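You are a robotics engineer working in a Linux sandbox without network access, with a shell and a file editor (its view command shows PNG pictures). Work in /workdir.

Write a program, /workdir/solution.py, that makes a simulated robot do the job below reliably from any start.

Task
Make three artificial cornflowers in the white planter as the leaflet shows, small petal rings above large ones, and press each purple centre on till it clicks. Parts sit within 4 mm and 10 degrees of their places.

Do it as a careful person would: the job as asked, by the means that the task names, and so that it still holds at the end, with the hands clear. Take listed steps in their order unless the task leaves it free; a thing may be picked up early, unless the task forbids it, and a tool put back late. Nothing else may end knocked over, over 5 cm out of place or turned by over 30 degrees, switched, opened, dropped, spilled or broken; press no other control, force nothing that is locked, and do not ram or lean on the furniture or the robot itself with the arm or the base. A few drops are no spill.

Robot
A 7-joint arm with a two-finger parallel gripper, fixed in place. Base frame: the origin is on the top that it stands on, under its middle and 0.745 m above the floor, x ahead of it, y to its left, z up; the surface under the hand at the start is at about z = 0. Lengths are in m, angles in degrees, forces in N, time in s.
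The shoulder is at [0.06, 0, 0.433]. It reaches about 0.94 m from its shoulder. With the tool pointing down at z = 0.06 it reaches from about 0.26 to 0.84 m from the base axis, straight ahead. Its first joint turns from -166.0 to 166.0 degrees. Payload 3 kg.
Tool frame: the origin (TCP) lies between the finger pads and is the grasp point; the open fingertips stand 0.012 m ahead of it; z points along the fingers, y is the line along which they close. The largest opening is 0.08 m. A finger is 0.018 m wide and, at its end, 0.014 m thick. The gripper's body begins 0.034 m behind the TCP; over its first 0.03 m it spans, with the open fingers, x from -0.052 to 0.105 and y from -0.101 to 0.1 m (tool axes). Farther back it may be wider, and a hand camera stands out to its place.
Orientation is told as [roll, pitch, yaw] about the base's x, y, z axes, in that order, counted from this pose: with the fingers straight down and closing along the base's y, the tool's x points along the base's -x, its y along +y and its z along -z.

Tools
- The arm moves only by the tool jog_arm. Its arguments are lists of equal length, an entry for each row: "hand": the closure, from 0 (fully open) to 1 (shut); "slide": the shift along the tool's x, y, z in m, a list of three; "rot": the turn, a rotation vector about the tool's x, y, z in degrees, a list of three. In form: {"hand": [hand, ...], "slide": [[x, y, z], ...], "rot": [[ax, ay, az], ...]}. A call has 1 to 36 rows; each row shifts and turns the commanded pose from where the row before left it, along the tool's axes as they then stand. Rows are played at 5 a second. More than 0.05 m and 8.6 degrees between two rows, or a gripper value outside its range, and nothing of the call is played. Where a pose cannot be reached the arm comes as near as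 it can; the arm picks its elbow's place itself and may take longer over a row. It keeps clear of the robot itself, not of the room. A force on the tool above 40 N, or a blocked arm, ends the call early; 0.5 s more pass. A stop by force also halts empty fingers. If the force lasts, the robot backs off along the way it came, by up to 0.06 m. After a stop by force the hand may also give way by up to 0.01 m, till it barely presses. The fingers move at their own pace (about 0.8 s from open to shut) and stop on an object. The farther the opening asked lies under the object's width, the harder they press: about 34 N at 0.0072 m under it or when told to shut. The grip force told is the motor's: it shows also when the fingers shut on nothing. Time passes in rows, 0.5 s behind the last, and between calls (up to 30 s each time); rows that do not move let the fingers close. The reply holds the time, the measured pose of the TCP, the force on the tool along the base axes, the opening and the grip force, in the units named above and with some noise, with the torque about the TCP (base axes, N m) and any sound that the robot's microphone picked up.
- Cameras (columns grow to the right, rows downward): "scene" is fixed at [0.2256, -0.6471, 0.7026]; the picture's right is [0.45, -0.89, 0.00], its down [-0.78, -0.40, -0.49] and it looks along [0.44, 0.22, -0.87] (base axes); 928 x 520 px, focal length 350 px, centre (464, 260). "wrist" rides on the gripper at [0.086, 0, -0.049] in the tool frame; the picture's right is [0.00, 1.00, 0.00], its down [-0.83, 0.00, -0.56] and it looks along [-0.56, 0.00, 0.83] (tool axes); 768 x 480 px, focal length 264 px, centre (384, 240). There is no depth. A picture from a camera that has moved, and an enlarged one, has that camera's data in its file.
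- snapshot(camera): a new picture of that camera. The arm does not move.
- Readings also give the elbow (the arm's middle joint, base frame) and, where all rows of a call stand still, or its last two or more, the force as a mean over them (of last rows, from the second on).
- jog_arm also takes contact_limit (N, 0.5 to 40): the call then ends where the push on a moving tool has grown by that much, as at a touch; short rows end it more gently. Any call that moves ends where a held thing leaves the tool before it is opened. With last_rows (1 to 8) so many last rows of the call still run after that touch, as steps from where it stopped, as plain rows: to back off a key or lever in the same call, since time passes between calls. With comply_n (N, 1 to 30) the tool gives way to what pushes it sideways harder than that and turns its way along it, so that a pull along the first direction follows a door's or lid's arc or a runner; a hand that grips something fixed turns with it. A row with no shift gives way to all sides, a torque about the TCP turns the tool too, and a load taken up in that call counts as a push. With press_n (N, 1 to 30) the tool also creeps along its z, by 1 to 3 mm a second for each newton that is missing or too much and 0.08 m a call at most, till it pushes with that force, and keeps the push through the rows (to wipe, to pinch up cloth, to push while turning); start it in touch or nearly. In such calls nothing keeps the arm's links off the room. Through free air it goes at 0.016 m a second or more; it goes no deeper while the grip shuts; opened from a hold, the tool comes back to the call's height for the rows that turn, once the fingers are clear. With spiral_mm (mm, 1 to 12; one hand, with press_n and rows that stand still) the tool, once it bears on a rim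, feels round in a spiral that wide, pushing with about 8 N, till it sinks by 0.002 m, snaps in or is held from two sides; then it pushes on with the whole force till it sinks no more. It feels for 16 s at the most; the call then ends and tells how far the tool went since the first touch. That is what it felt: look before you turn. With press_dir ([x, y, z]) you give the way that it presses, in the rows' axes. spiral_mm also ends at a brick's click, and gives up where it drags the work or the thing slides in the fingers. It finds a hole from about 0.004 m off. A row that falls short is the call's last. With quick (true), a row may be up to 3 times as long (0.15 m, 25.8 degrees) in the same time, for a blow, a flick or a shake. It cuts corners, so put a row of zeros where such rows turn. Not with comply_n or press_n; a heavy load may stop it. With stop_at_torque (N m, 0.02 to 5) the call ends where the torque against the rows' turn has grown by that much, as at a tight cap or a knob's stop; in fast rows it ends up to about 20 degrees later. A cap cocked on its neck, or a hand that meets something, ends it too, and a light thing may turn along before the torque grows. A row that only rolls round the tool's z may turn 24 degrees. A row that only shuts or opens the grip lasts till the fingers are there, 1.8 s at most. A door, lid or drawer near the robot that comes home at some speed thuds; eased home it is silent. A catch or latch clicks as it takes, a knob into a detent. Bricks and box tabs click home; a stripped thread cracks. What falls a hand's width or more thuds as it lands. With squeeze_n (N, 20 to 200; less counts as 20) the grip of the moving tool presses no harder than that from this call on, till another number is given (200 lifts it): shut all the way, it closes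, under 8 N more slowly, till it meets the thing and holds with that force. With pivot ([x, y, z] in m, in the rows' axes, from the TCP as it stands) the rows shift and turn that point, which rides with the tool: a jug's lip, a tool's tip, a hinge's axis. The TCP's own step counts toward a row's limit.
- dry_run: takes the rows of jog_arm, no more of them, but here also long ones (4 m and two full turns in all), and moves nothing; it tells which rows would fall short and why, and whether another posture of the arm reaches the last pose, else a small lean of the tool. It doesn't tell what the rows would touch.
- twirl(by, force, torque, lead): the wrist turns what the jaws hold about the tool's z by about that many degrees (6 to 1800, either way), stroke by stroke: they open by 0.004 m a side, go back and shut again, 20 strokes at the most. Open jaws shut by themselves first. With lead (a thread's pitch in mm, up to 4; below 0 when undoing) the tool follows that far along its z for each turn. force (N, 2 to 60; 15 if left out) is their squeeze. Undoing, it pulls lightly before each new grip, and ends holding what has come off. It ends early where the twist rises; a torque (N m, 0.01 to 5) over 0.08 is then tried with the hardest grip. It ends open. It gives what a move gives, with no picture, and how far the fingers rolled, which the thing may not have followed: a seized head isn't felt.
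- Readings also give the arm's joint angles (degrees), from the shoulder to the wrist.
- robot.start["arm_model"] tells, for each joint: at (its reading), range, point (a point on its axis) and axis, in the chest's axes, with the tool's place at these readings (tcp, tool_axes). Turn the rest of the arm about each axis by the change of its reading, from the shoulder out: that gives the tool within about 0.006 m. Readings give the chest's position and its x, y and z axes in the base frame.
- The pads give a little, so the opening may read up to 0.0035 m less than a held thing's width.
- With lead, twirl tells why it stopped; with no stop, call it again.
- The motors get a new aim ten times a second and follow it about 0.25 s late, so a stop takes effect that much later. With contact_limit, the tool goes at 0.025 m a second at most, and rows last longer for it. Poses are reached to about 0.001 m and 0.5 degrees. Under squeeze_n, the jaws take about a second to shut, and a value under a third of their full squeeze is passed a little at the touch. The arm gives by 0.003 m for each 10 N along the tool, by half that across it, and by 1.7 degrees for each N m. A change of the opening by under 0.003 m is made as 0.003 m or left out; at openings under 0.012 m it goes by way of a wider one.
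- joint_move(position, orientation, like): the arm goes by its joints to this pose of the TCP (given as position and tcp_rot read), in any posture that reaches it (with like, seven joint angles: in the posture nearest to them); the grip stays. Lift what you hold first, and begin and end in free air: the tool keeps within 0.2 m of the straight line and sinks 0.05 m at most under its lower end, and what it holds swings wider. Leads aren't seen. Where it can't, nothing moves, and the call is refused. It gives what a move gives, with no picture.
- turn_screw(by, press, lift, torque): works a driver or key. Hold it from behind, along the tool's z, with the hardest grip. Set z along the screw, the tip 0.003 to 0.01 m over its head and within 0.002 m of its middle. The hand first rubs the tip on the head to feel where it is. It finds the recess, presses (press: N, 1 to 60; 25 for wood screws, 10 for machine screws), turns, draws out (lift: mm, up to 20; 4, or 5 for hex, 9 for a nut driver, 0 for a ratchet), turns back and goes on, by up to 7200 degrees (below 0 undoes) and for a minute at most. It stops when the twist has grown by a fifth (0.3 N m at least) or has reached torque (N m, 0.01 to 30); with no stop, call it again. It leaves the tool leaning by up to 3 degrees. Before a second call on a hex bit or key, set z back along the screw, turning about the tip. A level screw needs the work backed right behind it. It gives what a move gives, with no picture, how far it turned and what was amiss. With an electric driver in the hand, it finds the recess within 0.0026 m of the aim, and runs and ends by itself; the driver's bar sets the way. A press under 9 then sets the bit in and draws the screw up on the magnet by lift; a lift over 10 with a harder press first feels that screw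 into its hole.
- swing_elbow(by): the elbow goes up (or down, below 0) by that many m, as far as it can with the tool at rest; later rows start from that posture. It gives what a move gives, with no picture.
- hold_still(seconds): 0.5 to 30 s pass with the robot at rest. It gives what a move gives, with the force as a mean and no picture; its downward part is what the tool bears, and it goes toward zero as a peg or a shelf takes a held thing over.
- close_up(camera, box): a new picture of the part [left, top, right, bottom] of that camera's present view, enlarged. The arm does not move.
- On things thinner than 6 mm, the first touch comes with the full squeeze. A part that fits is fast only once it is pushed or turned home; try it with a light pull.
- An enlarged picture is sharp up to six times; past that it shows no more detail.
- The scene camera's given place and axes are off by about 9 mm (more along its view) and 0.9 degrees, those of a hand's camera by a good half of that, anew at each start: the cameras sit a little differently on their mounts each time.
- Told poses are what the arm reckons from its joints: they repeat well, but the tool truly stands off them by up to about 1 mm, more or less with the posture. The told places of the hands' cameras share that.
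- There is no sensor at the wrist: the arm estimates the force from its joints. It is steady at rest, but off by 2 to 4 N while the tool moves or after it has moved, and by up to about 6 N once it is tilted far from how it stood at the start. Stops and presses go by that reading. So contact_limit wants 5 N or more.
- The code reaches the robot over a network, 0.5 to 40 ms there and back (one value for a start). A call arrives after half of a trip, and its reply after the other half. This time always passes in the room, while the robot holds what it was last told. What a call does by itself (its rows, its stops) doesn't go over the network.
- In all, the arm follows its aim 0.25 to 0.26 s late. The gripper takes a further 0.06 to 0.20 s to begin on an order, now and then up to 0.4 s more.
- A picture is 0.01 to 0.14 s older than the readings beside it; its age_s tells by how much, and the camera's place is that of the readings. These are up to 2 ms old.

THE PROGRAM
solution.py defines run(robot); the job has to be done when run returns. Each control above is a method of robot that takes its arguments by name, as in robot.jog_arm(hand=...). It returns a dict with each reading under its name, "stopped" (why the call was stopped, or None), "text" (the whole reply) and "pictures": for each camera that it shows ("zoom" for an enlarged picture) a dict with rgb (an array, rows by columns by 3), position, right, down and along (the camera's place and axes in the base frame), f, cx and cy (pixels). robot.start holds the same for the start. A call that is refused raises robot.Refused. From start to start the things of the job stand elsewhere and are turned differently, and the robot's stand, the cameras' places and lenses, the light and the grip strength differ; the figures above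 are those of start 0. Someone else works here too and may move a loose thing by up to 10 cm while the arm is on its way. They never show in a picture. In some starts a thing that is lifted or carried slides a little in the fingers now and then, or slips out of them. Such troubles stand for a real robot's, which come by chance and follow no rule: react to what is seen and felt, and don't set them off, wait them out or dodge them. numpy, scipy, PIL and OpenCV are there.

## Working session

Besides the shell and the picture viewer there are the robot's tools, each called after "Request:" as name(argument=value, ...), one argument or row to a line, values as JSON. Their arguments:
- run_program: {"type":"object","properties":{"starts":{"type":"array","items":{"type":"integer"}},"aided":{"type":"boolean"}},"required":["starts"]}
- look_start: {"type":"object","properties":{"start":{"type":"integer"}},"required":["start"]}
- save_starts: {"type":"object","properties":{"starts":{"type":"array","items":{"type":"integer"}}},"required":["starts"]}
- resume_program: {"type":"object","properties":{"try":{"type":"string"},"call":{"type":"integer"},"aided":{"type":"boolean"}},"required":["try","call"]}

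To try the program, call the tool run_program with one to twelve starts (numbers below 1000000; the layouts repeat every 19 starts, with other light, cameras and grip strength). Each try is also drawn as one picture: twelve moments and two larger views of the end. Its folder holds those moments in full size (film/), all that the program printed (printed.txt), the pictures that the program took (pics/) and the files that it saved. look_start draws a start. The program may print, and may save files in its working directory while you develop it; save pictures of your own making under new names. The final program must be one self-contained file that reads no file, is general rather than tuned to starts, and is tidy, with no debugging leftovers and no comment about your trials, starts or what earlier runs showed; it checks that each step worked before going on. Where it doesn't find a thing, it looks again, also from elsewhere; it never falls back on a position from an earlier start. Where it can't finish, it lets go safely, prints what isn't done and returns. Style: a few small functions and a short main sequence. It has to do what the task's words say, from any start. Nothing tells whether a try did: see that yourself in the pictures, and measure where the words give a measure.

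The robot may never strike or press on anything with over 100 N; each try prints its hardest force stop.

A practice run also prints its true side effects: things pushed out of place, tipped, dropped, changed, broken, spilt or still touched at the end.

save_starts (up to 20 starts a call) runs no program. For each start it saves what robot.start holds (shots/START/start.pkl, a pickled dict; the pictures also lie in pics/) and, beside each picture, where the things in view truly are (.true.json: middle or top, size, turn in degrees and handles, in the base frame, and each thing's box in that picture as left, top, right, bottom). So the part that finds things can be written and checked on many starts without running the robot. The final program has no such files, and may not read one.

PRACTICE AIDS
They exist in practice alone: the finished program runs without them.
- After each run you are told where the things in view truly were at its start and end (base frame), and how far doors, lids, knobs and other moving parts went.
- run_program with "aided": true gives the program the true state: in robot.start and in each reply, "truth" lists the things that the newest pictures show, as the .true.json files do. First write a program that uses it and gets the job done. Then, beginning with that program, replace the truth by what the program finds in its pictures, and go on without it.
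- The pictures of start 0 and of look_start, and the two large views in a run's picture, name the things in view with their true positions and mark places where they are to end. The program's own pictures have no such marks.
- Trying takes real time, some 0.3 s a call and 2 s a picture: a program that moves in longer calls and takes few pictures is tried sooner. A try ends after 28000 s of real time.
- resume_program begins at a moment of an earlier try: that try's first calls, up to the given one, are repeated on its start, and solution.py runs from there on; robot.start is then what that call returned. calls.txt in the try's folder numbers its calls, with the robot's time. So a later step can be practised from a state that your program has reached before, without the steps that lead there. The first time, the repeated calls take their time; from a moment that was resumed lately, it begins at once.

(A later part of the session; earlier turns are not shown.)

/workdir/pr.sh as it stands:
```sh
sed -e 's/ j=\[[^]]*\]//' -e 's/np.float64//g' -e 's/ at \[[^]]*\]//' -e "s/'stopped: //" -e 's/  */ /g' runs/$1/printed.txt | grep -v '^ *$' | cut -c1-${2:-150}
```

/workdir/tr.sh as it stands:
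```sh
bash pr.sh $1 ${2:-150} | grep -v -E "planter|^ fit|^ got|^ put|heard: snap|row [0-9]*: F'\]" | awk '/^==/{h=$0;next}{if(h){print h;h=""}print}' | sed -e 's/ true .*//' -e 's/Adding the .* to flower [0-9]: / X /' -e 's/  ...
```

Request:
run_program(
  starts=[66,67,68,69,70,71,72,74,75,76,77,78],
)

```text
start 66: the program ran to its end; ended at 1731 s after 1208 calls; force stops 0; side effects: none; picture: runs/025_start66/film.png
truly, at the start (base frame, m): flower planter middle [0.42, -0.309, 0.029], turned 1.0 degrees; short flower stem middle [0.135, -0.245, 0.073], turned 0.0 degrees; leaf pair middle [0.079, -0.315, 0.024], turned 8.0 degrees; flower cup middle [0.06, -0.435, 0.033], turned 0.0 degrees; large blue petal ring middle [0.766, -0.252, 0.015], turned 0.0 degrees; small blue petal ring middle [0.629, -0.34, 0.016], turned 0.0 degrees; long flower stem middle [0.208, -0.248, 0.091], turned 0.0 degrees; leaf pair middle [0.191, -0.315, 0.024], turned -6.0 degrees; flower cup middle [0.135, -0.435, 0.033], turned 0.0 degrees; large yellow petal ring middle [0.656, -0.252, 0.015], turned 0.0 degrees; small yellow petal ring middle [0.781, -0.34, 0.016], turned 0.0 degrees; short flower stem middle [0.06, -0.245, 0.073], turned 0.0 degrees; leaf pair middle [0.135, -0.37, 0.024], turned 3.0 degrees; flower cup middle [0.21, -0.435, 0.033], turned 0.0 degrees; pink bud ring middle [0.705, -0.36, 0.02], turned 0.0 degrees; flower centre middle [0.63, -0.435, 0.017], turned 0.0 degrees
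truly, at the end (base frame, m): flower planter middle [0.42, -0.309, 0.029], turned 1.0 degrees; short flower stem middle [0.513, -0.307, 0.085], turned 42.0 degrees; leaf pair middle [0.513, -0.306, 0.096], turned 34.0 degrees; flower cup middle [0.514, -0.306, 0.162], turned 75.0 degrees; large blue petal ring middle [0.329, -0.312, 0.168], turned -80.0 degrees; small blue petal ring middle [0.328, -0.31, 0.178], turned 138.0 degrees; long flower stem middle [0.42, -0.309, 0.103], turned 17.0 degrees; leaf pair middle [0.328, -0.311, 0.096], turned 26.0 degrees; flower cup middle [0.42, -0.309, 0.197], turned 48.0 degrees; large yellow petal ring middle [0.42, -0.31, 0.203], turned -63.0 degrees; small yellow petal ring middle [0.419, -0.309, 0.213], turned -6.0 degrees; short flower stem middle [0.328, -0.311, 0.085], turned -10.0 degrees; leaf pair middle [0.42, -0.309, 0.118], turned -16.0 degrees; flower cup middle [0.328, -0.311, 0.162], turned 16.0 degrees; pink bud ring middle [0.514, -0.307, 0.173], turned 27.0 degrees; flower centre middle [0.329, -0.311, 0.188], turned -5.0 degrees
224, 225] at [ 0.5105 -0.3089  0.1798] d=[-2.4 -1.1  0.2] tilt=2.1 s=0.58 c=0.73
Checking flower 3: a flower was leaning.
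  planter [[0.3289, -0.3114, 0.0548], [0.4209, -0.3095, 0.0548], [0.5129, -0.3077, 0.0548]] [ 0.0042 -0.0021 -0.0048 -0.0029 -0.0036  0.0043]
  fit centre [228, 229] at [ 0.5105 -0.3094  0.1803] d=[-2.4 -1.7  0.7] tilt=2.4 s=0.61 c=0.75
Checking flower 3: a flower was leaning.
  planter [[0.3289, -0.3114, 0.0548], [0.4209, -0.3095, 0.0548], [0.5129, -0.3077, 0.0548]] [ 0.0042 -0.0021 -0.0048 -0.0029 -0.0036  0.0043]
  fit centre [232, 233] at [ 0.5109 -0.3108  0.1805] d=[-2.  -3.1  0.8] tilt=1.2 s=0.63 c=0.73
Checking flower 3: a flower was leaning.
  planter [[0.3289, -0.3114, 0.0548], [0.4209, -0.3095, 0.0548], [0.5129, -0.3077, 0.0548]] [ 0.0042 -0.0021 -0.0048 -0.0029 -0.0036  0.0043]
  fit centre [236, 237] at [ 0.514  -0.3073  0.1798] d=[1.1 0.3 0.2] tilt=1.0 s=0.62 c=0.65
  straight 2
Flower 1 is complete.
Flower 2 is complete.
Flower 3 is complete.
mem 364

start 67: the program ran to its end; ended at 1617 s after 1117 calls; force stops 0; side effects: none; picture: runs/025_start67/film.png
truly, at the start (base frame, m): flower planter middle [0.419, -0.324, 0.029], turned -29.0 degrees; short flower stem middle [0.141, -0.223, 0.073], turned -1.0 degrees; leaf pair middle [0.083, -0.292, 0.024], turned 7.0 degrees; flower cup middle [0.061, -0.411, 0.033], turned -1.0 degrees; large blue petal ring middle [0.766, -0.252, 0.015], turned 0.0 degrees; small blue petal ring middle [0.629, -0.34, 0.016], turned 0.0 degrees; long flower stem middle [0.213, -0.227, 0.091], turned -1.0 degrees; leaf pair middle [0.195, -0.295, 0.024], turned -7.0 degrees; flower cup middle [0.136, -0.413, 0.033], turned -1.0 degrees; large yellow petal ring middle [0.656, -0.252, 0.015], turned 0.0 degrees; small yellow petal ring middle [0.781, -0.34, 0.016], turned 0.0 degrees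; short flower stem middle [0.066, -0.222, 0.073], turned -1.0 degrees; leaf pair middle [0.138, -0.348, 0.024], turned 2.0 degrees; flower cup middle [0.211, -0.415, 0.033], turned -1.0 degrees; pink bud ring middle [0.705, -0.36, 0.02], turned 0.0 degrees; flower centre middle [0.63, -0.435, 0.017], turned 0.0 degrees
truly, at the end (base frame, m): flower planter middle [0.419, -0.324, 0.029], turned -29.0 degrees; short flower stem middle [0.499, -0.369, 0.085], turned 28.0 degrees; leaf pair middle [0.499, -0.369, 0.096], turned 6.0 degrees; flower cup middle [0.499, -0.37, 0.162], turned 46.0 degrees; large blue petal ring middle [0.338, -0.28, 0.168], turned -80.0 degrees; small blue petal ring middle [0.338, -0.279, 0.178], turned 75.0 degrees; long flower stem middle [0.419, -0.324, 0.103], turned 1.0 degrees; leaf pair middle [0.338, -0.279, 0.096], turned -3.0 degrees; flower cup middle [0.418, -0.324, 0.197], turned 46.0 degrees; large yellow petal ring middle [0.419, -0.325, 0.203], turned -64.0 degrees; small yellow petal ring middle [0.418, -0.324, 0.213], turned -84.0 degrees; short flower stem middle [0.338, -0.279, 0.085], turned -34.0 degrees; leaf pair middle [0.419, -0.324, 0.118], turned -45.0 degrees; flower cup middle [0.338, -0.279, 0.162], turned 15.0 degrees; pink bud ring middle [0.499, -0.37, 0.173], turned 5.0 degrees; flower centre middle [0.338, -0.279, 0.188], turned -16.0 degrees
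24, -1, 122, 1, 34, -40] w=0.0 ['stopped in row 11: F']
   ! t=1527.1 p=[0.4998, -0.3705, 0.2092] r=[-0.4, -0.2, -0.1] j=[-39, 24, -1, 122, 0, 34, -40] w=0.0 ['stopped in row 11: F']
   ! t=1535.1 p=[0.4978, -0.3708, 0.208] r=[-0.3, -0.4, -0.2] j=[-39, 24, -1, 123, 1, 33, -40] w=0.0 ['heard: snap', 'stopped in row 17: F']
  fit centre [246, 247] at [ 0.3344 -0.2774  0.1797] d=[-3.2  0.3  0.7] tilt=1.4 s=0.55 c=0.57
Checking flower 1: a flower was leaning.
  planter [[0.337, -0.2792, 0.0542], [0.4172, -0.3243, 0.0542], [0.4974, -0.3694, 0.0542]] [ 0.003  -0.0031  0.0022  0.0006 -0.0016 -0.002 ]
  fit centre [250, 251] at [ 0.3366 -0.2786  0.1786] d=[-0.6  0.3 -0.4] tilt=0.9 s=0.56 c=0.54
  straight 0
  fit centre [252, 253] at [ 0.4166 -0.3241  0.214 ] d=[-0.7 -0.1  0. ] tilt=0.6 s=0.53 c=0.38
  straight 1
  fit centre [254, 255] at [ 0.4972 -0.37    0.1789] d=[ 0.1 -0.6 -0.1] tilt=0.8 s=0.64 c=0.70
  straight 2
Flower 1 is complete.
Flower 2 is complete.
Flower 3 is complete.
mem 375

start 68: the program ran to its end; ended at 1471 s after 1005 calls; force stops 0; side effects: none; picture: runs/025_start68/film.png
truly, at the start (base frame, m): flower planter middle [0.425, -0.323, 0.029], turned 2.0 degrees; short flower stem middle [0.146, -0.26, 0.073], turned 0.0 degrees; leaf pair middle [0.09, -0.33, 0.024], turned 8.0 degrees; flower cup middle [0.071, -0.45, 0.033], turned 0.0 degrees; large blue petal ring middle [0.766, -0.252, 0.015], turned 0.0 degrees; small blue petal ring middle [0.629, -0.34, 0.016], turned 0.0 degrees; long flower stem middle [0.218, -0.262, 0.091], turned 0.0 degrees; leaf pair middle [0.202, -0.33, 0.024], turned -6.0 degrees; flower cup middle [0.146, -0.45, 0.033], turned 0.0 degrees; large yellow petal ring middle [0.656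, -0.252, 0.015], turned 0.0 degrees; small yellow petal ring middle [0.781, -0.34, 0.016], turned 0.0 degrees; short flower stem middle [0.071, -0.26, 0.073], turned 0.0 degrees; leaf pair middle [0.146, -0.385, 0.024], turned 3.0 degrees; flower cup middle [0.221, -0.45, 0.033], turned 0.0 degrees; pink bud ring middle [0.705, -0.36, 0.02], turned 0.0 degrees; flower centre middle [0.63, -0.435, 0.017], turned 0.0 degrees
truly, at the end (base frame, m): flower planter middle [0.425, -0.323, 0.029], turned 2.0 degrees; short flower stem middle [0.516, -0.319, 0.085], turned 27.0 degrees; leaf pair middle [0.516, -0.319, 0.096], turned 39.0 degrees; flower cup middle [0.516, -0.319, 0.162], turned 78.0 degrees; large blue petal ring middle [0.332, -0.327, 0.168], turned -79.0 degrees; small blue petal ring middle [0.332, -0.327, 0.178], turned 141.0 degrees; long flower stem middle [0.424, -0.323, 0.103], turned 23.0 degrees; leaf pair middle [0.332, -0.327, 0.096], turned 27.0 degrees; flower cup middle [0.425, -0.322, 0.197], turned 46.0 degrees; large yellow petal ring middle [0.425, -0.323, 0.203], turned -71.0 degrees; small yellow petal ring middle [0.424, -0.322, 0.213], turned -14.0 degrees; short flower stem middle [0.332, -0.327, 0.085], turned -22.0 degrees; leaf pair middle [0.424, -0.323, 0.118], turned -13.0 degrees; flower cup middle [0.332, -0.327, 0.162], turned 19.0 degrees; pink bud ring middle [0.516, -0.319, 0.173], turned 21.0 degrees; flower centre middle [0.332, -0.327, 0.188], turned 2.0 degrees
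 21, -1, 127, 0, 32, -80] w=0.0 ['stopped in row 10: F']
   ! t=1377.7 p=[0.5161, -0.316, 0.2089] r=[-0.3, 0.1, 45.1] j=[-34, 21, -1, 126, 0, 32, -80] w=0.0 ['stopped in row 12: F']
   ! t=1385.0 p=[0.5165, -0.3159, 0.2079] r=[-0.1, -0.3, 44.6] j=[-34, 22, 0, 126, 1, 32, -80] w=0.0 ['heard: snap', 'stopped in row 16: F']
  fit centre [196, 197] at [ 0.3328 -0.3268  0.1792] d=[-0.2  0.1  0.1] tilt=0.9 s=0.63 c=0.73
  straight 0
  fit centre [198, 199] at [ 0.4251 -0.3225  0.2141] d=[ 0.3  0.6 -0. ] tilt=0.5 s=0.54 c=0.38
  straight 1
  fit centre [200, 201] at [ 0.5124 -0.3143  0.179 ] d=[-4.2  5.1 -0.1] tilt=3.2 s=0.60 c=0.58
Checking flower 3: a flower was leaning.
  planter [[0.3329, -0.3269, 0.0543], [0.4249, -0.3231, 0.0543], [0.5168, -0.3193, 0.0543]] [-0.0052 -0.0006  0.0001  0.0095 -0.001   0.003 ]
  fit centre [204, 205] at [ 0.5166 -0.3189  0.1794] d=[-0.1  0.4  0.3] tilt=1.6 s=0.61 c=0.67
  straight 2
Flower 1 is complete.
Flower 2 is complete.
Flower 3 is complete.
mem 364

start 69: the program ran to its end; ended at 1662 s after 1204 calls; force stops 0; side effects: fl heart2 on the floor; picture: runs/025_start69/film.png
truly, at the start (base frame, m): flower planter middle [0.425, -0.346, 0.029], turned 22.0 degrees; short flower stem middle [0.136, -0.241, 0.073], turned -3.0 degrees; leaf pair middle [0.077, -0.308, 0.024], turned 5.0 degrees; flower cup middle [0.052, -0.427, 0.033], turned -3.0 degrees; large blue petal ring middle [0.766, -0.252, 0.015], turned 0.0 degrees; small blue petal ring middle [0.629, -0.34, 0.016], turned 0.0 degrees; long flower stem middle [0.209, -0.247, 0.091], turned -3.0 degrees; leaf pair middle [0.189, -0.314, 0.024], turned -9.0 degrees; flower cup middle [0.127, -0.431, 0.033], turned -3.0 degrees; large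 yellow petal ring middle [0.656, -0.252, 0.015], turned 0.0 degrees; small yellow petal ring middle [0.781, -0.34, 0.016], turned 0.0 degrees; short flower stem middle [0.062, -0.237, 0.073], turned -3.0 degrees; leaf pair middle [0.13, -0.366, 0.024], turned 0.0 degrees; flower cup middle [0.202, -0.435, 0.033], turned -3.0 degrees; pink bud ring middle [0.705, -0.36, 0.02], turned 0.0 degrees; flower centre middle [0.63, -0.435, 0.017], turned 0.0 degrees
truly, at the end (base frame, m): flower planter middle [0.425, -0.346, 0.029], turned 22.0 degrees; short flower stem middle [0.51, -0.311, 0.085], turned 36.0 degrees; leaf pair middle [0.511, -0.311, 0.096], turned 57.0 degrees; flower cup middle [0.51, -0.311, 0.162], turned 33.0 degrees; large blue petal ring middle [0.339, -0.381, 0.168], turned -86.0 degrees; small blue petal ring middle [0.34, -0.38, 0.178], turned 165.0 degrees; long flower stem middle [0.425, -0.346, 0.103], turned 7.0 degrees; leaf pair middle [0.34, -0.38, 0.096], turned 47.0 degrees; flower cup middle [0.426, -0.346, 0.197], turned 41.0 degrees; large yellow petal ring middle [0.426, -0.346, 0.203], turned -62.0 degrees; small yellow petal ring middle [0.425, -0.346, 0.213], turned -9.0 degrees; short flower stem middle [0.34, -0.38, 0.085], turned 12.0 degrees; leaf pair middle [0.425, -0.345, 0.118], turned 7.0 degrees; flower cup middle [0.339, -0.38, 0.162], turned 16.0 degrees; pink bud ring middle [0.51, -0.311, 0.173], turned -16.0 degrees; flower centre middle [0.339, -0.38, 0.188], turned -5.0 degrees
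022  0.0015 -0.0024  0.0026]
  fit centre [269, 270] at [ 0.5112 -0.3157  0.1716] d=[-0.1 -3.5 -8.1] tilt=0.1 s=0.34 c=-0.02
  survey 14s 0 missing ['centre'] []
Adding the centre to flower 3: no centre is to be seen.
  planter [[0.3393, -0.3811, 0.0548], [0.4247, -0.3468, 0.0548], [0.51, -0.3124, 0.0548]] [-0.001  -0.0032 -0.0022  0.0015 -0.0024  0.0026]
  fit centre [291, 292] at [ 0.5111 -0.3192  0.1764] d=[-1.6 -6.7 -3.3] tilt=0.9 s=0.35 c=-0.00
  survey 14s 0 missing ['centre'] []
Adding the centre to flower 3: no centre is to be seen.
  planter [[0.3393, -0.3811, 0.0548], [0.4247, -0.3468, 0.0548], [0.51, -0.3124, 0.0548]] [-0.001  -0.0032 -0.0022  0.0015 -0.0024  0.0026]
  fit centre [313, 314] at [ 0.5112 -0.3157  0.172 ] d=[-0.2 -3.5 -7.6] tilt=0.2 s=0.36 c=-0.02
  survey 14s 0 missing ['centre'] []
Adding the centre to flower 3: no centre is to be seen.
Not done: Adding the centre to flower 3.
Flower 1 is complete.
Flower 2 is complete.
Flower 3 still lacks: centre.
mem 406

start 70: the program ran to its end; ended at 1685 s after 1203 calls; force stops 0; side effects: fl heart2 on the floor; picture: runs/025_start70/film.png
truly, at the start (base frame, m): flower planter middle [0.418, -0.317, 0.029], turned 5.0 degrees; short flower stem middle [0.14, -0.234, 0.073], turned -1.0 degrees; leaf pair middle [0.084, -0.303, 0.024], turned 7.0 degrees; flower cup middle [0.063, -0.423, 0.033], turned -1.0 degrees; large blue petal ring middle [0.76, -0.242, 0.015], turned 2.0 degrees; small blue petal ring middle [0.625, -0.334, 0.016], turned 2.0 degrees; long flower stem middle [0.213, -0.237, 0.091], turned -1.0 degrees; leaf pair middle [0.196, -0.304, 0.024], turned -7.0 degrees; flower cup middle [0.138, -0.424, 0.033], turned -1.0 degrees; large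 yellow petal ring middle [0.65, -0.245, 0.015], turned 2.0 degrees; small yellow petal ring middle [0.777, -0.329, 0.016], turned 2.0 degrees; short flower stem middle [0.065, -0.233, 0.073], turned -1.0 degrees; leaf pair middle [0.139, -0.359, 0.024], turned 2.0 degrees; flower cup middle [0.213, -0.425, 0.033], turned -1.0 degrees; pink bud ring middle [0.702, -0.351, 0.02], turned 2.0 degrees; flower centre middle [0.629, -0.428, 0.017], turned 2.0 degrees
truly, at the end (base frame, m): flower planter middle [0.418, -0.317, 0.029], turned 5.0 degrees; short flower stem middle [0.51, -0.309, 0.085], turned 27.0 degrees; leaf pair middle [0.51, -0.309, 0.096], turned 40.0 degrees; flower cup middle [0.51, -0.309, 0.162], turned 80.0 degrees; large blue petal ring middle [0.326, -0.326, 0.168], turned -107.0 degrees; small blue petal ring middle [0.327, -0.326, 0.178], turned 135.0 degrees; long flower stem middle [0.418, -0.317, 0.103], turned 8.0 degrees; leaf pair middle [0.327, -0.325, 0.096], turned 31.0 degrees; flower cup middle [0.418, -0.317, 0.197], turned 45.0 degrees; large yellow petal ring middle [0.418, -0.317, 0.203], turned -58.0 degrees; small yellow petal ring middle [0.417, -0.317, 0.213], turned -12.0 degrees; short flower stem middle [0.327, -0.325, 0.085], turned -10.0 degrees; leaf pair middle [0.418, -0.317, 0.118], turned -10.0 degrees; flower cup middle [0.327, -0.326, 0.162], turned 5.0 degrees; pink bud ring middle [0.511, -0.309, 0.173], turned 23.0 degrees; flower centre middle [0.327, -0.326, 0.188], turned -5.0 degrees
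0.0011  0.0098  0.0093 -0.0081]
  fit centre [269, 270] at [ 0.5103 -0.3075  0.1783] d=[ 0.2  0.8 -1.1] tilt=0.9 s=0.30 c=0.00
  survey 14s 0 missing ['centre'] []
Adding the centre to flower 3: no centre is to be seen.
  planter [[0.327, -0.325, 0.0546], [0.4186, -0.3167, 0.0546], [0.5103, -0.3083, 0.0546]] [-0.0009  0.0035 -0.0011  0.0098  0.0093 -0.0081]
  fit centre [291, 292] at [ 0.5122 -0.3131  0.1718] d=[ 1.5 -4.9 -7.6] tilt=0.8 s=0.29 c=0.00
  survey 14s 0 missing ['centre'] []
Adding the centre to flower 3: no centre is to be seen.
  planter [[0.327, -0.325, 0.0546], [0.4186, -0.3167, 0.0546], [0.5103, -0.3083, 0.0546]] [-0.0009  0.0035 -0.0011  0.0098  0.0093 -0.0081]
  fit centre [313, 314] at [ 0.5124 -0.3145  0.1761] d=[ 1.6 -6.3 -3.2] tilt=0.3 s=0.29 c=0.00
  survey 14s 0 missing ['centre'] []
Adding the centre to flower 3: no centre is to be seen.
Not done: Adding the centre to flower 3.
Flower 1 is complete.
Flower 2 is complete.
Flower 3 still lacks: centre.
mem 409

start 71: the program ran to its end; ended at 550 s after 371 calls; force stops 0; side effects: none; picture: runs/025_start71/film.png
truly, at the start (base frame, m): flower planter middle [0.407, -0.297, 0.029], turned 1.0 degrees; short flower stem middle [0.135, -0.245, 0.073], turned 0.0 degrees; leaf pair middle [0.079, -0.315, 0.024], turned 8.0 degrees; flower cup middle [0.06, -0.435, 0.033], turned 0.0 degrees; large blue petal ring middle [0.762, -0.239, 0.015], turned 4.0 degrees; small blue petal ring middle [0.632, -0.337, 0.016], turned 4.0 degrees; long flower stem middle [0.208, -0.248, 0.091], turned 0.0 degrees; leaf pair middle [0.191, -0.315, 0.024], turned -6.0 degrees; flower cup middle [0.135, -0.435, 0.033], turned 0.0 degrees; large yellow petal ring middle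 [0.652, -0.247, 0.015], turned 4.0 degrees; small yellow petal ring middle [0.783, -0.325, 0.016], turned 4.0 degrees; short flower stem middle [0.06, -0.245, 0.073], turned 0.0 degrees; leaf pair middle [0.135, -0.37, 0.024], turned 3.0 degrees; flower cup middle [0.21, -0.435, 0.033], turned 0.0 degrees; pink bud ring middle [0.71, -0.351, 0.02], turned 4.0 degrees; flower centre middle [0.64, -0.432, 0.017], turned 4.0 degrees
truly, at the end (base frame, m): flower planter middle [0.407, -0.297, 0.029], turned 1.0 degrees; short flower stem middle [0.499, -0.296, 0.085], turned 46.0 degrees; leaf pair middle [0.097, -0.335, 0.024], turned 9.0 degrees; flower cup middle [0.08, -0.455, 0.033], turned 1.0 degrees; large blue petal ring middle [0.762, -0.239, 0.015], turned 4.0 degrees; small blue petal ring middle [0.632, -0.337, 0.016], turned 4.0 degrees; long flower stem middle [0.407, -0.297, 0.103], turned 1.0 degrees; leaf pair middle [0.209, -0.333, 0.024], turned -5.0 degrees; flower cup middle [0.155, -0.454, 0.033], turned 1.0 degrees; large yellow petal ring middle [0.652, -0.247, 0.015], turned 4.0 degrees; small yellow petal ring middle [0.783, -0.325, 0.016], turned 4.0 degrees; short flower stem middle [0.397, -0.491, 0.005], turned 150.0 degrees; leaf pair middle [0.154, -0.389, 0.024], turned 4.0 degrees; flower cup middle [0.23, -0.453, 0.033], turned 1.0 degrees; pink bud ring middle [0.71, -0.351, 0.02], turned 4.0 degrees; flower centre middle [0.64, -0.432, 0.017], turned 4.0 degrees
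0.0072 -0.0077  0.0117 -0.0036]
  fit short stem [96] at [ 0.2756 -0.453   0.2205] d=[-0.5 -0.3  0.3] tilt=3.3 s=0.67 c=0.55
  fit socket [97, 98] at [ 0.3135 -0.2993  0.0547] d=[-0.7 -0.3 -0.2] tilt=0.0 s=0.98 c=1.00
  fit short stem [99] at [ 0.312  -0.3035  0.0674] d=[-0.3  0.5 -0.1] tilt=0.5 s=0.69 c=0.58
   ! t=518.7 p=[0.3124, -0.3093, 0.1679] r=[-0.1, -43.5, 76.3] j=[-62, 23, 0, 132, 31, 63, -162] w=0.0053 ['stopped in row 6: F']
  fit short stem [100] at [ 0.3137 -0.3022  0.0529] d=[ 0.5 -0.5  0.4] tilt=0.5 s=0.70 c=0.54
Adding the short stem to flower 1: the short stem did not go on.
Not done: Adding the short stem to flower 1.
  set down t=543.4 p=[0.3713, -0.5557, 0.034] r=[0.3, 44.7, -119.9] j=[-70, 72, 1, 64, 33, 78, 33] w=0.0301 
Flower 1 still lacks: short stem, leaf pair, cup, large blue ring, small blue ring, centre.
Flower 2 still lacks: leaf pair, cup, large yellow ring, small yellow ring, centre.
Flower 3 still lacks: leaf pair, cup, pink bud ring, centre.
mem 363

start 72: the program ran to its end; ended at 1526 s after 1051 calls; force stops 0; side effects: none; picture: runs/025_start72/film.png
truly, at the start (base frame, m): flower planter middle [0.425, -0.354, 0.029], turned -6.0 degrees; short flower stem middle [0.135, -0.239, 0.073], turned 0.0 degrees; leaf pair middle [0.08, -0.309, 0.024], turned 8.0 degrees; flower cup middle [0.062, -0.429, 0.033], turned 0.0 degrees; large blue petal ring middle [0.762, -0.248, 0.015], turned 2.0 degrees; small blue petal ring middle [0.629, -0.342, 0.016], turned 2.0 degrees; long flower stem middle [0.208, -0.24, 0.091], turned 0.0 degrees; leaf pair middle [0.192, -0.308, 0.024], turned -6.0 degrees; flower cup middle [0.137, -0.429, 0.033], turned 0.0 degrees; large yellow petal ring middle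 [0.652, -0.253, 0.015], turned 2.0 degrees; small yellow petal ring middle [0.781, -0.336, 0.016], turned 2.0 degrees; short flower stem middle [0.06, -0.239, 0.073], turned 0.0 degrees; leaf pair middle [0.136, -0.364, 0.024], turned 3.0 degrees; flower cup middle [0.212, -0.428, 0.033], turned 0.0 degrees; pink bud ring middle [0.706, -0.359, 0.02], turned 2.0 degrees; flower centre middle [0.634, -0.437, 0.017], turned 2.0 degrees
truly, at the end (base frame, m): flower planter middle [0.425, -0.354, 0.029], turned -6.0 degrees; short flower stem middle [0.516, -0.363, 0.085], turned 42.0 degrees; leaf pair middle [0.517, -0.363, 0.096], turned 28.0 degrees; flower cup middle [0.517, -0.363, 0.162], turned 70.0 degrees; large blue petal ring middle [0.333, -0.345, 0.168], turned -84.0 degrees; small blue petal ring middle [0.333, -0.345, 0.178], turned 178.0 degrees; long flower stem middle [0.425, -0.354, 0.103], turned 1.0 degrees; leaf pair middle [0.333, -0.345, 0.096], turned 19.0 degrees; flower cup middle [0.425, -0.354, 0.197], turned 38.0 degrees; large yellow petal ring middle [0.425, -0.355, 0.203], turned -73.0 degrees; small yellow petal ring middle [0.425, -0.354, 0.213], turned -12.0 degrees; short flower stem middle [0.333, -0.344, 0.085], turned -6.0 degrees; leaf pair middle [0.425, -0.354, 0.118], turned -23.0 degrees; flower cup middle [0.333, -0.344, 0.162], turned 9.0 degrees; pink bud ring middle [0.517, -0.363, 0.173], turned 12.0 degrees; flower centre middle [0.333, -0.344, 0.188], turned -16.0 degrees
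 [-0.0032  0.0027  0.0023  0.0062  0.0016  0.0134]
  fit centre [203, 204] at [ 0.3337 -0.3426  0.1804] d=[0.1 0.8 1.2] tilt=0.9 s=0.62 c=0.78
  straight 0
  fit centre [205, 206] at [ 0.4211 -0.3532  0.2158] d=[-3.9 -1.4  1.7] tilt=2.0 s=0.52 c=0.53
Checking flower 2: a flower was leaning.
  planter [[0.3336, -0.3435, 0.0544], [0.4252, -0.3522, 0.0544], [0.5167, -0.3609, 0.0544]] [-0.0032  0.0027  0.0023  0.0062  0.0016  0.0134]
  fit centre [209, 210] at [ 0.4216 -0.3531  0.2157] d=[-3.5 -1.2  1.5] tilt=1.3 s=0.57 c=0.57
Checking flower 2: a flower was leaning.
  planter [[0.3336, -0.3435, 0.0544], [0.4252, -0.3522, 0.0544], [0.5167, -0.3609, 0.0544]] [-0.0032  0.0027  0.0023  0.0062  0.0016  0.0134]
  fit centre [213, 214] at [ 0.4255 -0.3523  0.2141] d=[ 0.4 -0.1 -0.1] tilt=0.5 s=0.55 c=0.45
  straight 1
  fit centre [215, 216] at [ 0.5169 -0.3609  0.1793] d=[0.1 0.  0.1] tilt=1.6 s=0.59 c=0.73
  straight 2
Flower 1 is complete.
Flower 2 is complete.
Flower 3 is complete.
mem 365

start 74: the program ran to its end; ended at 1459 s after 1017 calls; force stops 0; side effects: none; picture: runs/025_start74/film.png
truly, at the start (base frame, m): flower planter middle [0.423, -0.349, 0.029], turned -5.0 degrees; short flower stem middle [0.143, -0.216, 0.073], turned 0.0 degrees; leaf pair middle [0.087, -0.286, 0.024], turned 8.0 degrees; flower cup middle [0.069, -0.406, 0.033], turned 0.0 degrees; large blue petal ring middle [0.766, -0.252, 0.015], turned 0.0 degrees; small blue petal ring middle [0.629, -0.34, 0.016], turned 0.0 degrees; long flower stem middle [0.215, -0.218, 0.091], turned 0.0 degrees; leaf pair middle [0.199, -0.285, 0.024], turned -6.0 degrees; flower cup middle [0.144, -0.406, 0.033], turned 0.0 degrees; large yellow petal ring middle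 [0.656, -0.252, 0.015], turned 0.0 degrees; small yellow petal ring middle [0.781, -0.34, 0.016], turned 0.0 degrees; short flower stem middle [0.068, -0.216, 0.073], turned 0.0 degrees; leaf pair middle [0.143, -0.341, 0.024], turned 3.0 degrees; flower cup middle [0.219, -0.405, 0.033], turned 0.0 degrees; pink bud ring middle [0.705, -0.36, 0.02], turned 0.0 degrees; flower centre middle [0.63, -0.435, 0.017], turned 0.0 degrees
truly, at the end (base frame, m): flower planter middle [0.423, -0.349, 0.029], turned -5.0 degrees; short flower stem middle [0.515, -0.356, 0.085], turned 40.0 degrees; leaf pair middle [0.515, -0.356, 0.096], turned 30.0 degrees; flower cup middle [0.515, -0.357, 0.162], turned 71.0 degrees; large blue petal ring middle [0.331, -0.342, 0.168], turned -86.0 degrees; small blue petal ring middle [0.331, -0.341, 0.178], turned -177.0 degrees; long flower stem middle [0.423, -0.349, 0.103], turned -2.0 degrees; leaf pair middle [0.332, -0.341, 0.096], turned 20.0 degrees; flower cup middle [0.423, -0.348, 0.197], turned 38.0 degrees; large yellow petal ring middle [0.423, -0.349, 0.203], turned -76.0 degrees; small yellow petal ring middle [0.422, -0.348, 0.213], turned -8.0 degrees; short flower stem middle [0.331, -0.341, 0.085], turned -32.0 degrees; leaf pair middle [0.423, -0.348, 0.118], turned -22.0 degrees; flower cup middle [0.331, -0.341, 0.162], turned 10.0 degrees; pink bud ring middle [0.515, -0.357, 0.173], turned 10.0 degrees; flower centre middle [0.331, -0.341, 0.188], turned -6.0 degrees
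=0.0 ['heard: snap', 'stopped in row 14: F']
  fit centre [192, 193] at [ 0.3309 -0.3408  0.1798] d=[-0.5  0.6 -0.3] tilt=0.6 s=0.60 c=0.61
  straight 0
  fit centre [194, 195] at [ 0.4192 -0.3476  0.2157] d=[-3.9  0.9  0.6] tilt=2.2 s=0.49 c=0.39
Checking flower 2: a flower was leaning.
  planter [[0.3314, -0.3414, 0.0553], [0.4231, -0.3488, 0.0553], [0.5148, -0.3563, 0.0553]] [-0.001  -0.0058  0.0027  0.0043  0.0054  0.0104]
  fit centre [198, 199] at [ 0.4193 -0.3481  0.2155] d=[-3.8  0.5  0.4] tilt=2.5 s=0.50 c=0.43
Checking flower 2: a flower was leaning.
  planter [[0.3314, -0.3414, 0.0553], [0.4231, -0.3488, 0.0553], [0.5148, -0.3563, 0.0553]] [-0.001  -0.0058  0.0027  0.0043  0.0054  0.0104]
  fit centre [202, 203] at [ 0.4225 -0.3479  0.2169] d=[-0.6  0.9  1.8] tilt=1.3 s=0.51 c=0.50
  straight 1
  fit centre [204, 205] at [ 0.5147 -0.3563  0.1797] d=[-0.1 -0.  -0.4] tilt=0.6 s=0.60 c=0.60
  straight 2
Flower 1 is complete.
Flower 2 is complete.
Flower 3 is complete.
mem 364

start 75: the program ran to its end; ended at 1678 s after 1133 calls; force stops 0; side effects: none; picture: runs/025_start75/film.png
truly, at the start (base frame, m): flower planter middle [0.411, -0.304, 0.029], turned 5.0 degrees; short flower stem middle [0.136, -0.25, 0.073], turned -1.0 degrees; leaf pair middle [0.079, -0.319, 0.024], turned 7.0 degrees; flower cup middle [0.058, -0.438, 0.033], turned -1.0 degrees; large blue petal ring middle [0.759, -0.271, 0.015], turned -3.0 degrees; small blue petal ring middle [0.617, -0.351, 0.016], turned -3.0 degrees; long flower stem middle [0.209, -0.253, 0.091], turned -1.0 degrees; leaf pair middle [0.191, -0.32, 0.024], turned -7.0 degrees; flower cup middle [0.133, -0.439, 0.033], turned -1.0 degrees; large yellow petal ring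 middle [0.649, -0.264, 0.015], turned -3.0 degrees; small yellow petal ring middle [0.769, -0.359, 0.016], turned -3.0 degrees; short flower stem middle [0.061, -0.248, 0.073], turned -1.0 degrees; leaf pair middle [0.134, -0.374, 0.024], turned 2.0 degrees; flower cup middle [0.208, -0.441, 0.033], turned -1.0 degrees; pink bud ring middle [0.692, -0.375, 0.02], turned -3.0 degrees; flower centre middle [0.613, -0.446, 0.017], turned -3.0 degrees
truly, at the end (base frame, m): flower planter middle [0.411, -0.304, 0.029], turned 5.0 degrees; short flower stem middle [0.502, -0.295, 0.085], turned 35.0 degrees; leaf pair middle [0.502, -0.295, 0.096], turned 40.0 degrees; flower cup middle [0.502, -0.294, 0.162], turned 81.0 degrees; large blue petal ring middle [0.318, -0.312, 0.168], turned -77.0 degrees; small blue petal ring middle [0.318, -0.312, 0.178], turned 169.0 degrees; long flower stem middle [0.409, -0.304, 0.103], turned 7.0 degrees; leaf pair middle [0.318, -0.312, 0.096], turned 30.0 degrees; flower cup middle [0.406, -0.304, 0.197], turned 32.0 degrees; large yellow petal ring middle [0.405, -0.304, 0.203], turned -67.0 degrees; small yellow petal ring middle [0.404, -0.304, 0.213], turned -48.0 degrees; short flower stem middle [0.319, -0.312, 0.085], turned -4.0 degrees; leaf pair middle [0.409, -0.303, 0.118], turned -12.0 degrees; flower cup middle [0.319, -0.312, 0.162], turned 16.0 degrees; pink bud ring middle [0.502, -0.294, 0.173], turned 24.0 degrees; flower centre middle [0.318, -0.312, 0.188], turned -20.0 degrees
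0.2 s=0.46 c=0.28
Adding the centre to flower 2: the centre did not go on.
  planter [[0.3182, -0.3128, 0.0543], [0.4098, -0.3044, 0.0543], [0.5014, -0.296, 0.0543]] [-0.0036  0.003   0.01   -0.0036  0.0084  0.0032]
  fit centre [266] at [ 0.4268 -0.3202  0.2578] d=[0.  0.1 0.3] tilt=0.2 s=0.53 c=0.45
  fit pin [267, 268] at [ 0.4027 -0.3056  0.2227] d=[-7.1 -1.2  0.4] tilt=0.0 s=0.45 c=0.24
  fit centre [269] at [ 0.4005 -0.3038  0.2347] d=[ 0.1 -0.  -0.2] tilt=0.1 s=0.49 c=0.38
   ! t=1649.7 p=[0.4019, -0.3042, 0.242] r=[0.8, 28.8, -39.7] j=[-38, 17, -4, 123, 1, 68, -2] w=0.013 ['stopped in row 3: F']
  fit centre [270] at [ 0.3999 -0.3032  0.2265] d=[ 0.1 -0.1  0.9] tilt=0.5 s=0.47 c=0.35
Adding the centre to flower 2: the centre did not go on.
Not done: Adding the centre to flower 2.
  set down t=1673.8 p=[0.3799, -0.5463, 0.0427] r=[0.1, -15.0, 90.1] j=[-62, 57, 1, 88, 8, 48, -158] w=0.034 
Flower 1 is complete.
Flower 2 still lacks: centre.
Flower 3 still lacks: centre.
mem 379

start 76: the program ran to its end; ended at 2502 s after 1605 calls; force stops 0; side effects: none; picture: runs/025_start76/film.png
truly, at the start (base frame, m): flower planter middle [0.416, -0.319, 0.029], turned -26.0 degrees; short flower stem middle [0.138, -0.255, 0.073], turned -1.0 degrees; leaf pair middle [0.08, -0.324, 0.024], turned 7.0 degrees; flower cup middle [0.059, -0.443, 0.033], turned -1.0 degrees; large blue petal ring middle [0.766, -0.252, 0.015], turned 0.0 degrees; small blue petal ring middle [0.629, -0.34, 0.016], turned 0.0 degrees; long flower stem middle [0.21, -0.259, 0.091], turned -1.0 degrees; leaf pair middle [0.192, -0.326, 0.024], turned -7.0 degrees; flower cup middle [0.134, -0.445, 0.033], turned -1.0 degrees; large yellow petal ring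 middle [0.656, -0.252, 0.015], turned 0.0 degrees; small yellow petal ring middle [0.781, -0.34, 0.016], turned 0.0 degrees; short flower stem middle [0.063, -0.253, 0.073], turned -1.0 degrees; leaf pair middle [0.135, -0.38, 0.024], turned 2.0 degrees; flower cup middle [0.209, -0.446, 0.033], turned -1.0 degrees; pink bud ring middle [0.705, -0.36, 0.02], turned 0.0 degrees; flower centre middle [0.63, -0.435, 0.017], turned 0.0 degrees
truly, at the end (base frame, m): flower planter middle [0.418, -0.317, 0.029], turned -28.0 degrees; short flower stem middle [0.499, -0.359, 0.085], turned 30.0 degrees; leaf pair middle [0.5, -0.359, 0.096], turned 5.0 degrees; flower cup middle [0.499, -0.36, 0.162], turned 134.0 degrees; large blue petal ring middle [0.338, -0.275, 0.168], turned -77.0 degrees; small blue petal ring middle [0.337, -0.274, 0.178], turned -176.0 degrees; long flower stem middle [0.418, -0.317, 0.103], turned 9.0 degrees; leaf pair middle [0.337, -0.274, 0.096], turned -3.0 degrees; flower cup middle [0.417, -0.317, 0.197], turned 36.0 degrees; large yellow petal ring middle [0.418, -0.318, 0.203], turned -72.0 degrees; small yellow petal ring middle [0.418, -0.317, 0.213], turned -15.0 degrees; short flower stem middle [0.337, -0.274, 0.085], turned -56.0 degrees; leaf pair middle [0.418, -0.316, 0.118], turned -44.0 degrees; flower cup middle [0.337, -0.274, 0.162], turned 20.0 degrees; pink bud ring middle [0.5, -0.36, 0.173], turned -18.0 degrees; flower centre middle [0.337, -0.274, 0.188], turned -113.0 degrees
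, 0.0545], [0.4991, -0.3602, 0.0545]] [-0.0052 -0.0009 -0.0046 -0.0022 -0.0028  0.0012]
  push 2 28 -> 35 [ 0.525 -0.379  0.105] [ 0.38  0.91 -0.17]
Checking the leaves: a pair of leaves had been turned.
  planter [[0.3362, -0.2748, 0.0545], [0.4177, -0.3175, 0.0545], [0.4991, -0.3602, 0.0545]] [-0.0052 -0.0009 -0.0046 -0.0022 -0.0028  0.0012]
  push 2 29 -> 35 [ 0.525 -0.379  0.105] [ 0.38  0.91 -0.17]
Checking the leaves: a pair of leaves had been turned.
  planter [[0.3362, -0.2748, 0.0545], [0.4177, -0.3175, 0.0545], [0.4991, -0.3602, 0.0545]] [-0.0052 -0.0009 -0.0046 -0.0022 -0.0028  0.0012]
  fit centre [381, 382] at [ 0.3368 -0.2748  0.1795] d=[0.6 0.2 0.2] tilt=0.5 s=0.64 c=0.73
  straight 0
  fit centre [383, 384] at [ 0.4168 -0.3177  0.2145] d=[-0.6 -0.6  0.1] tilt=0.7 s=0.51 c=0.36
  straight 1
  fit centre [385, 386] at [ 0.4991 -0.3609  0.1799] d=[ 0.2 -0.6  0.6] tilt=0.7 s=0.65 c=0.75
  straight 2
Flower 1 is complete.
Flower 2 is complete.
Flower 3 is complete.
mem 379

start 77: the program ran to its end; ended at 402 s after 282 calls; force stops 0; side effects: none; picture: runs/025_start77/film.png
truly, at the start (base frame, m): flower planter middle [0.415, -0.299, 0.029], turned -23.0 degrees; short flower stem middle [0.136, -0.261, 0.073], turned 0.0 degrees; leaf pair middle [0.081, -0.331, 0.024], turned 8.0 degrees; flower cup middle [0.063, -0.452, 0.033], turned 0.0 degrees; large blue petal ring middle [0.758, -0.246, 0.015], turned 1.0 degrees; small blue petal ring middle [0.623, -0.337, 0.016], turned 1.0 degrees; long flower stem middle [0.209, -0.263, 0.091], turned 0.0 degrees; leaf pair middle [0.193, -0.33, 0.024], turned -6.0 degrees; flower cup middle [0.138, -0.451, 0.033], turned 0.0 degrees; large yellow petal ring middle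 [0.648, -0.248, 0.015], turned 1.0 degrees; small yellow petal ring middle [0.775, -0.334, 0.016], turned 1.0 degrees; short flower stem middle [0.061, -0.262, 0.073], turned 0.0 degrees; leaf pair middle [0.137, -0.386, 0.024], turned 3.0 degrees; flower cup middle [0.213, -0.45, 0.033], turned 0.0 degrees; pink bud ring middle [0.7, -0.356, 0.02], turned 1.0 degrees; flower centre middle [0.626, -0.432, 0.017], turned 1.0 degrees
truly, at the end (base frame, m): flower planter middle [0.415, -0.299, 0.029], turned -23.0 degrees; short flower stem middle [0.137, -0.261, 0.073], turned 0.0 degrees; leaf pair middle [0.082, -0.331, 0.024], turned 8.0 degrees; flower cup middle [0.063, -0.451, 0.033], turned 0.0 degrees; large blue petal ring middle [0.758, -0.246, 0.015], turned 1.0 degrees; small blue petal ring middle [0.623, -0.337, 0.016], turned 1.0 degrees; long flower stem middle [0.34, -0.43, 0.006], turned -152.0 degrees; leaf pair middle [0.194, -0.331, 0.024], turned -6.0 degrees; flower cup middle [0.138, -0.451, 0.033], turned 0.0 degrees; large yellow petal ring middle [0.648, -0.248, 0.015], turned 1.0 degrees; small yellow petal ring middle [0.775, -0.334, 0.016], turned 1.0 degrees; short flower stem middle [0.062, -0.261, 0.073], turned 0.0 degrees; leaf pair middle [0.138, -0.386, 0.024], turned 3.0 degrees; flower cup middle [0.213, -0.451, 0.033], turned 0.0 degrees; pink bud ring middle [0.7, -0.356, 0.02], turned 1.0 degrees; flower centre middle [0.626, -0.432, 0.017], turned 1.0 degrees
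0.0034  0.0024]
  fit long stem [78] at [ 0.5164 -0.3788  0.172 ] d=[-1.2  0.8 -1.4] tilt=1.1 s=0.41 c=0.27
  fit socket [79, 80] at [ 0.4143 -0.3002  0.0555] d=[-0.3 -0.3  0.8] tilt=0.0 s=0.97 c=1.00
  fit long stem [81] at [ 0.4172 -0.3019  0.0676] d=[-0.6 -0.1 -0.2] tilt=0.5 s=0.45 c=0.36
   ! t=373.5 p=[0.4222, -0.3058, 0.2086] r=[0.1, -37.9, 141.5] j=[-46, 29, 7, 112, -4, 77, -178] w=0.0047 ['stopped in row 4: F']
  fit long stem [82] at [ 0.4183 -0.3034  0.0722] d=[-1.9 -0.1 14.1] tilt=1.1 s=0.41 c=0.30
Adding the long stem to flower 2: the long stem did not go on.
Not done: Adding the long stem to flower 2.
  set down t=396.0 p=[0.3892, -0.5163, 0.0436] r=[0.3, 44.8, -59.8] j=[-58, 88, -2, 31, 3, 106, 1] w=0.0306 
Flower 1 still lacks: short stem, leaf pair, cup, large blue ring, small blue ring, centre.
Flower 2 still lacks: long stem, leaf pair, cup, large yellow ring, small yellow ring, centre.
Flower 3 still lacks: short stem, leaf pair, cup, pink bud ring, centre.
mem 365

start 78: the program ran to its end; ended at 1400 s after 973 calls; force stops 0; side effects: none; picture: runs/025_start78/film.png
truly, at the start (base frame, m): flower planter middle [0.413, -0.325, 0.029], turned -9.0 degrees; short flower stem middle [0.136, -0.235, 0.073], turned -2.0 degrees; leaf pair middle [0.078, -0.303, 0.024], turned 6.0 degrees; flower cup middle [0.055, -0.422, 0.033], turned -2.0 degrees; large blue petal ring middle [0.758, -0.252, 0.015], turned 3.0 degrees; small blue petal ring middle [0.625, -0.346, 0.016], turned 3.0 degrees; long flower stem middle [0.209, -0.24, 0.091], turned -2.0 degrees; leaf pair middle [0.19, -0.307, 0.024], turned -8.0 degrees; flower cup middle [0.129, -0.425, 0.033], turned -2.0 degrees; large yellow petal ring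 middle [0.648, -0.257, 0.015], turned 3.0 degrees; small yellow petal ring middle [0.777, -0.339, 0.016], turned 3.0 degrees; short flower stem middle [0.061, -0.232, 0.073], turned -2.0 degrees; leaf pair middle [0.132, -0.36, 0.024], turned 1.0 degrees; flower cup middle [0.204, -0.427, 0.033], turned -2.0 degrees; pink bud ring middle [0.702, -0.363, 0.02], turned 3.0 degrees; flower centre middle [0.63, -0.441, 0.017], turned 3.0 degrees
truly, at the end (base frame, m): flower planter middle [0.413, -0.325, 0.029], turned -9.0 degrees; short flower stem middle [0.504, -0.338, 0.085], turned 37.0 degrees; leaf pair middle [0.504, -0.338, 0.096], turned 27.0 degrees; flower cup middle [0.504, -0.338, 0.162], turned 66.0 degrees; large blue petal ring middle [0.322, -0.312, 0.168], turned -86.0 degrees; small blue petal ring middle [0.322, -0.311, 0.178], turned -165.0 degrees; long flower stem middle [0.412, -0.324, 0.103], turned 16.0 degrees; leaf pair middle [0.321, -0.31, 0.096], turned 15.0 degrees; flower cup middle [0.412, -0.324, 0.197], turned 39.0 degrees; large yellow petal ring middle [0.412, -0.325, 0.203], turned -63.0 degrees; small yellow petal ring middle [0.412, -0.324, 0.213], turned -6.0 degrees; short flower stem middle [0.322, -0.311, 0.085], turned -38.0 degrees; leaf pair middle [0.412, -0.324, 0.118], turned -24.0 degrees; flower cup middle [0.321, -0.311, 0.162], turned 10.0 degrees; pink bud ring middle [0.504, -0.338, 0.173], turned 1.0 degrees; flower centre middle [0.321, -0.311, 0.188], turned -14.0 degrees
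5032 -0.338   0.1815] d=[0.3 0.1 2.2] tilt=1.3 s=0.64 c=0.78
   ! t=1310.0 p=[0.5037, -0.3386, 0.2097] r=[-0.5, -0.2, 30.0] j=[-37, 22, -1, 126, 1, 32, -68] w=0.0 ['stopped in row 11: F']
   ! t=1317.2 p=[0.5041, -0.338, 0.2084] r=[-0.5, -0.2, 30.0] j=[-36, 22, -1, 126, 1, 32, -68] w=0.0 ['heard: snap', 'stopped in row 13: F']
  fit centre [192, 193] at [ 0.3207 -0.3099  0.1788] d=[-0.4  0.2 -0.5] tilt=0.8 s=0.64 c=0.64
  straight 0
  fit centre [194, 195] at [ 0.4115 -0.3233  0.2141] d=[-0.6  0.7 -0.2] tilt=1.0 s=0.53 c=0.32
  straight 1
  fit centre [196, 197] at [ 0.5025 -0.3397  0.1796] d=[-0.2 -1.7  0.3] tilt=0.7 s=0.62 c=0.59
Checking flower 3: a flower was leaning.
  planter [[0.321, -0.3101, 0.0545], [0.412, -0.3241, 0.0545], [0.5029, -0.338, 0.0545]] [ 0.003   0.0011  0.0035 -0.0006  0.0081 -0.0097]
  fit centre [200, 201] at [ 0.5031 -0.3378  0.1796] d=[0.2 0.3 0.3] tilt=0.6 s=0.62 c=0.61
  straight 2
Flower 1 is complete.
Flower 2 is complete.
Flower 3 is complete.
mem 362
```

```bash
cd /workdir && for s in 69 70; do echo "#### $s"; bash pr.sh 025_start$s 190 | awk '/^== 2 centre/{f=1} f' | head -14; done; for s in 71 77; do echo "#### $s"; bash tr.sh 025_start$s 170 | head -24; done
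```

```text
#### 69
== 2 centre t=1225.0
 fit centre [177, 178] d=[0.2 0.4 0.7] tilt=1.4 s=0.69 c=0.72
 got 2s t=1260.6 p=[0.7771, -0.4353, 0.0575] r=[-0.3, 29.5, 153.0] w=0.0134 
 ! t=1263.3 p=[0.7362, -0.4172, 0.0612] r=[-11.0, 17.2, 121.9] w=0.0 ['stopped in row 6: the held thing left the tool']
Adding the centre to flower 3: the centre slipped out of the fingers.
 ! t=1264.4 p=[0.7364, -0.4169, 0.0613] r=[-11.1, 17.2, 121.9] w=0.02 ['heard: thud, thud, thud']
 planter [[0.3393, -0.3811, 0.0548], [0.4247, -0.3468, 0.0548], [0.51, -0.3124, 0.0548]] [-0.001 -0.0032 -0.0022 0.0015 -0.0024 0.0026]
 fit centre [181, 182] d=[-1.7 -6.7 -3.4] tilt=0.7 s=0.35 c=-0.00
 survey 14s 0 missing ['centre'] []
Adding the centre to flower 3: no centre is to be seen.
 planter [[0.3393, -0.3811, 0.0548], [0.4247, -0.3468, 0.0548], [0.51, -0.3124, 0.0548]] [-0.001 -0.0032 -0.0022 0.0015 -0.0024 0.0026]
 fit centre [203, 204] d=[-1.6 -7. -2.8] tilt=0.7 s=0.35 c=-0.02
 survey 14s 0 missing ['centre'] []
Adding the centre to flower 3: no centre is to be seen.
#### 70
== 2 centre t=1229.3
 fit centre [177, 178] d=[ 0.7 -0.4 1. ] tilt=0.7 s=0.67 c=0.71
 got 2s t=1264.1 p=[0.777, -0.4216, 0.0569] r=[0.0, 28.8, 143.1] w=0.0133 
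 ! t=1267.8 p=[0.686, -0.3829, 0.0576] r=[-6.0, 8.1, 81.8] w=0.0 ['stopped in row 12: the held thing left the tool']
Adding the centre to flower 3: the centre slipped out of the fingers.
 ! t=1269.1 p=[0.686, -0.3831, 0.0577] r=[-6.0, 8.1, 81.8] w=0.02 ['heard: thud, thud']
 planter [[0.327, -0.325, 0.0546], [0.4186, -0.3167, 0.0546], [0.5103, -0.3083, 0.0546]] [-0.0009 0.0035 -0.0011 0.0098 0.0093 -0.0081]
 fit centre [181, 182] d=[ 0.1 0.5 -0.4] tilt=0.3 s=0.30 c=0.00
 survey 14s 0 missing ['centre'] []
Adding the centre to flower 3: no centre is to be seen.
 planter [[0.327, -0.325, 0.0546], [0.4186, -0.3167, 0.0546], [0.5103, -0.3083, 0.0546]] [-0.0009 0.0035 -0.0011 0.0098 0.0093 -0.0081]
 fit centre [203, 204] d=[ 1.7 -6.1 -3.5] tilt=0.1 s=0.30 c=0.00
 survey 14s 0 missing ['centre'] []
Adding the centre to flower 3: no centre is to be seen.
#### 71
 survey 17s 17 missing [] []
== 0 short stem t=222.2
 X the short stem did not go on.
 X the short stem did not go on.
 X the short stem did not go on.
 X the short stem did not go on.
 X the short stem did not go on.
 X the short stem did not go on.
 X the short stem did not go on.
 X the short stem did not go on.
Not done: Adding the short stem to flower 1.
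 set down t=543.4 p=[0.3713, -0.5557, 0.034] r=[0.3, 44.7, -119.9] w=0.0301 
Flower 1 still lacks: short stem, leaf pair, cup, large blue ring, small blue ring, centre.
Flower 2 still lacks: leaf pair, cup, large yellow ring, small yellow ring, centre.
Flower 3 still lacks: leaf pair, cup, pink bud ring, centre.
mem 363
#### 77
 survey 16s 17 missing [] []
== 1 long stem t=67.8
 X the long stem did not go on.
 X the long stem did not go on.
 X the long stem did not go on.
 X the long stem did not go on.
 X the long stem did not go on.
 X the long stem did not go on.
 X the long stem did not go on.
 X the long stem did not go on.
Not done: Adding the long stem to flower 2.
 set down t=396.0 p=[0.3892, -0.5163, 0.0436] r=[0.3, 44.8, -59.8] w=0.0306 
Flower 1 still lacks: short stem, leaf pair, cup, large blue ring, small blue ring, centre.
Flower 2 still lacks: long stem, leaf pair, cup, large yellow ring, small yellow ring, centre.
Flower 3 still lacks: short stem, leaf pair, cup, pink bud ring, centre.
mem 365
```

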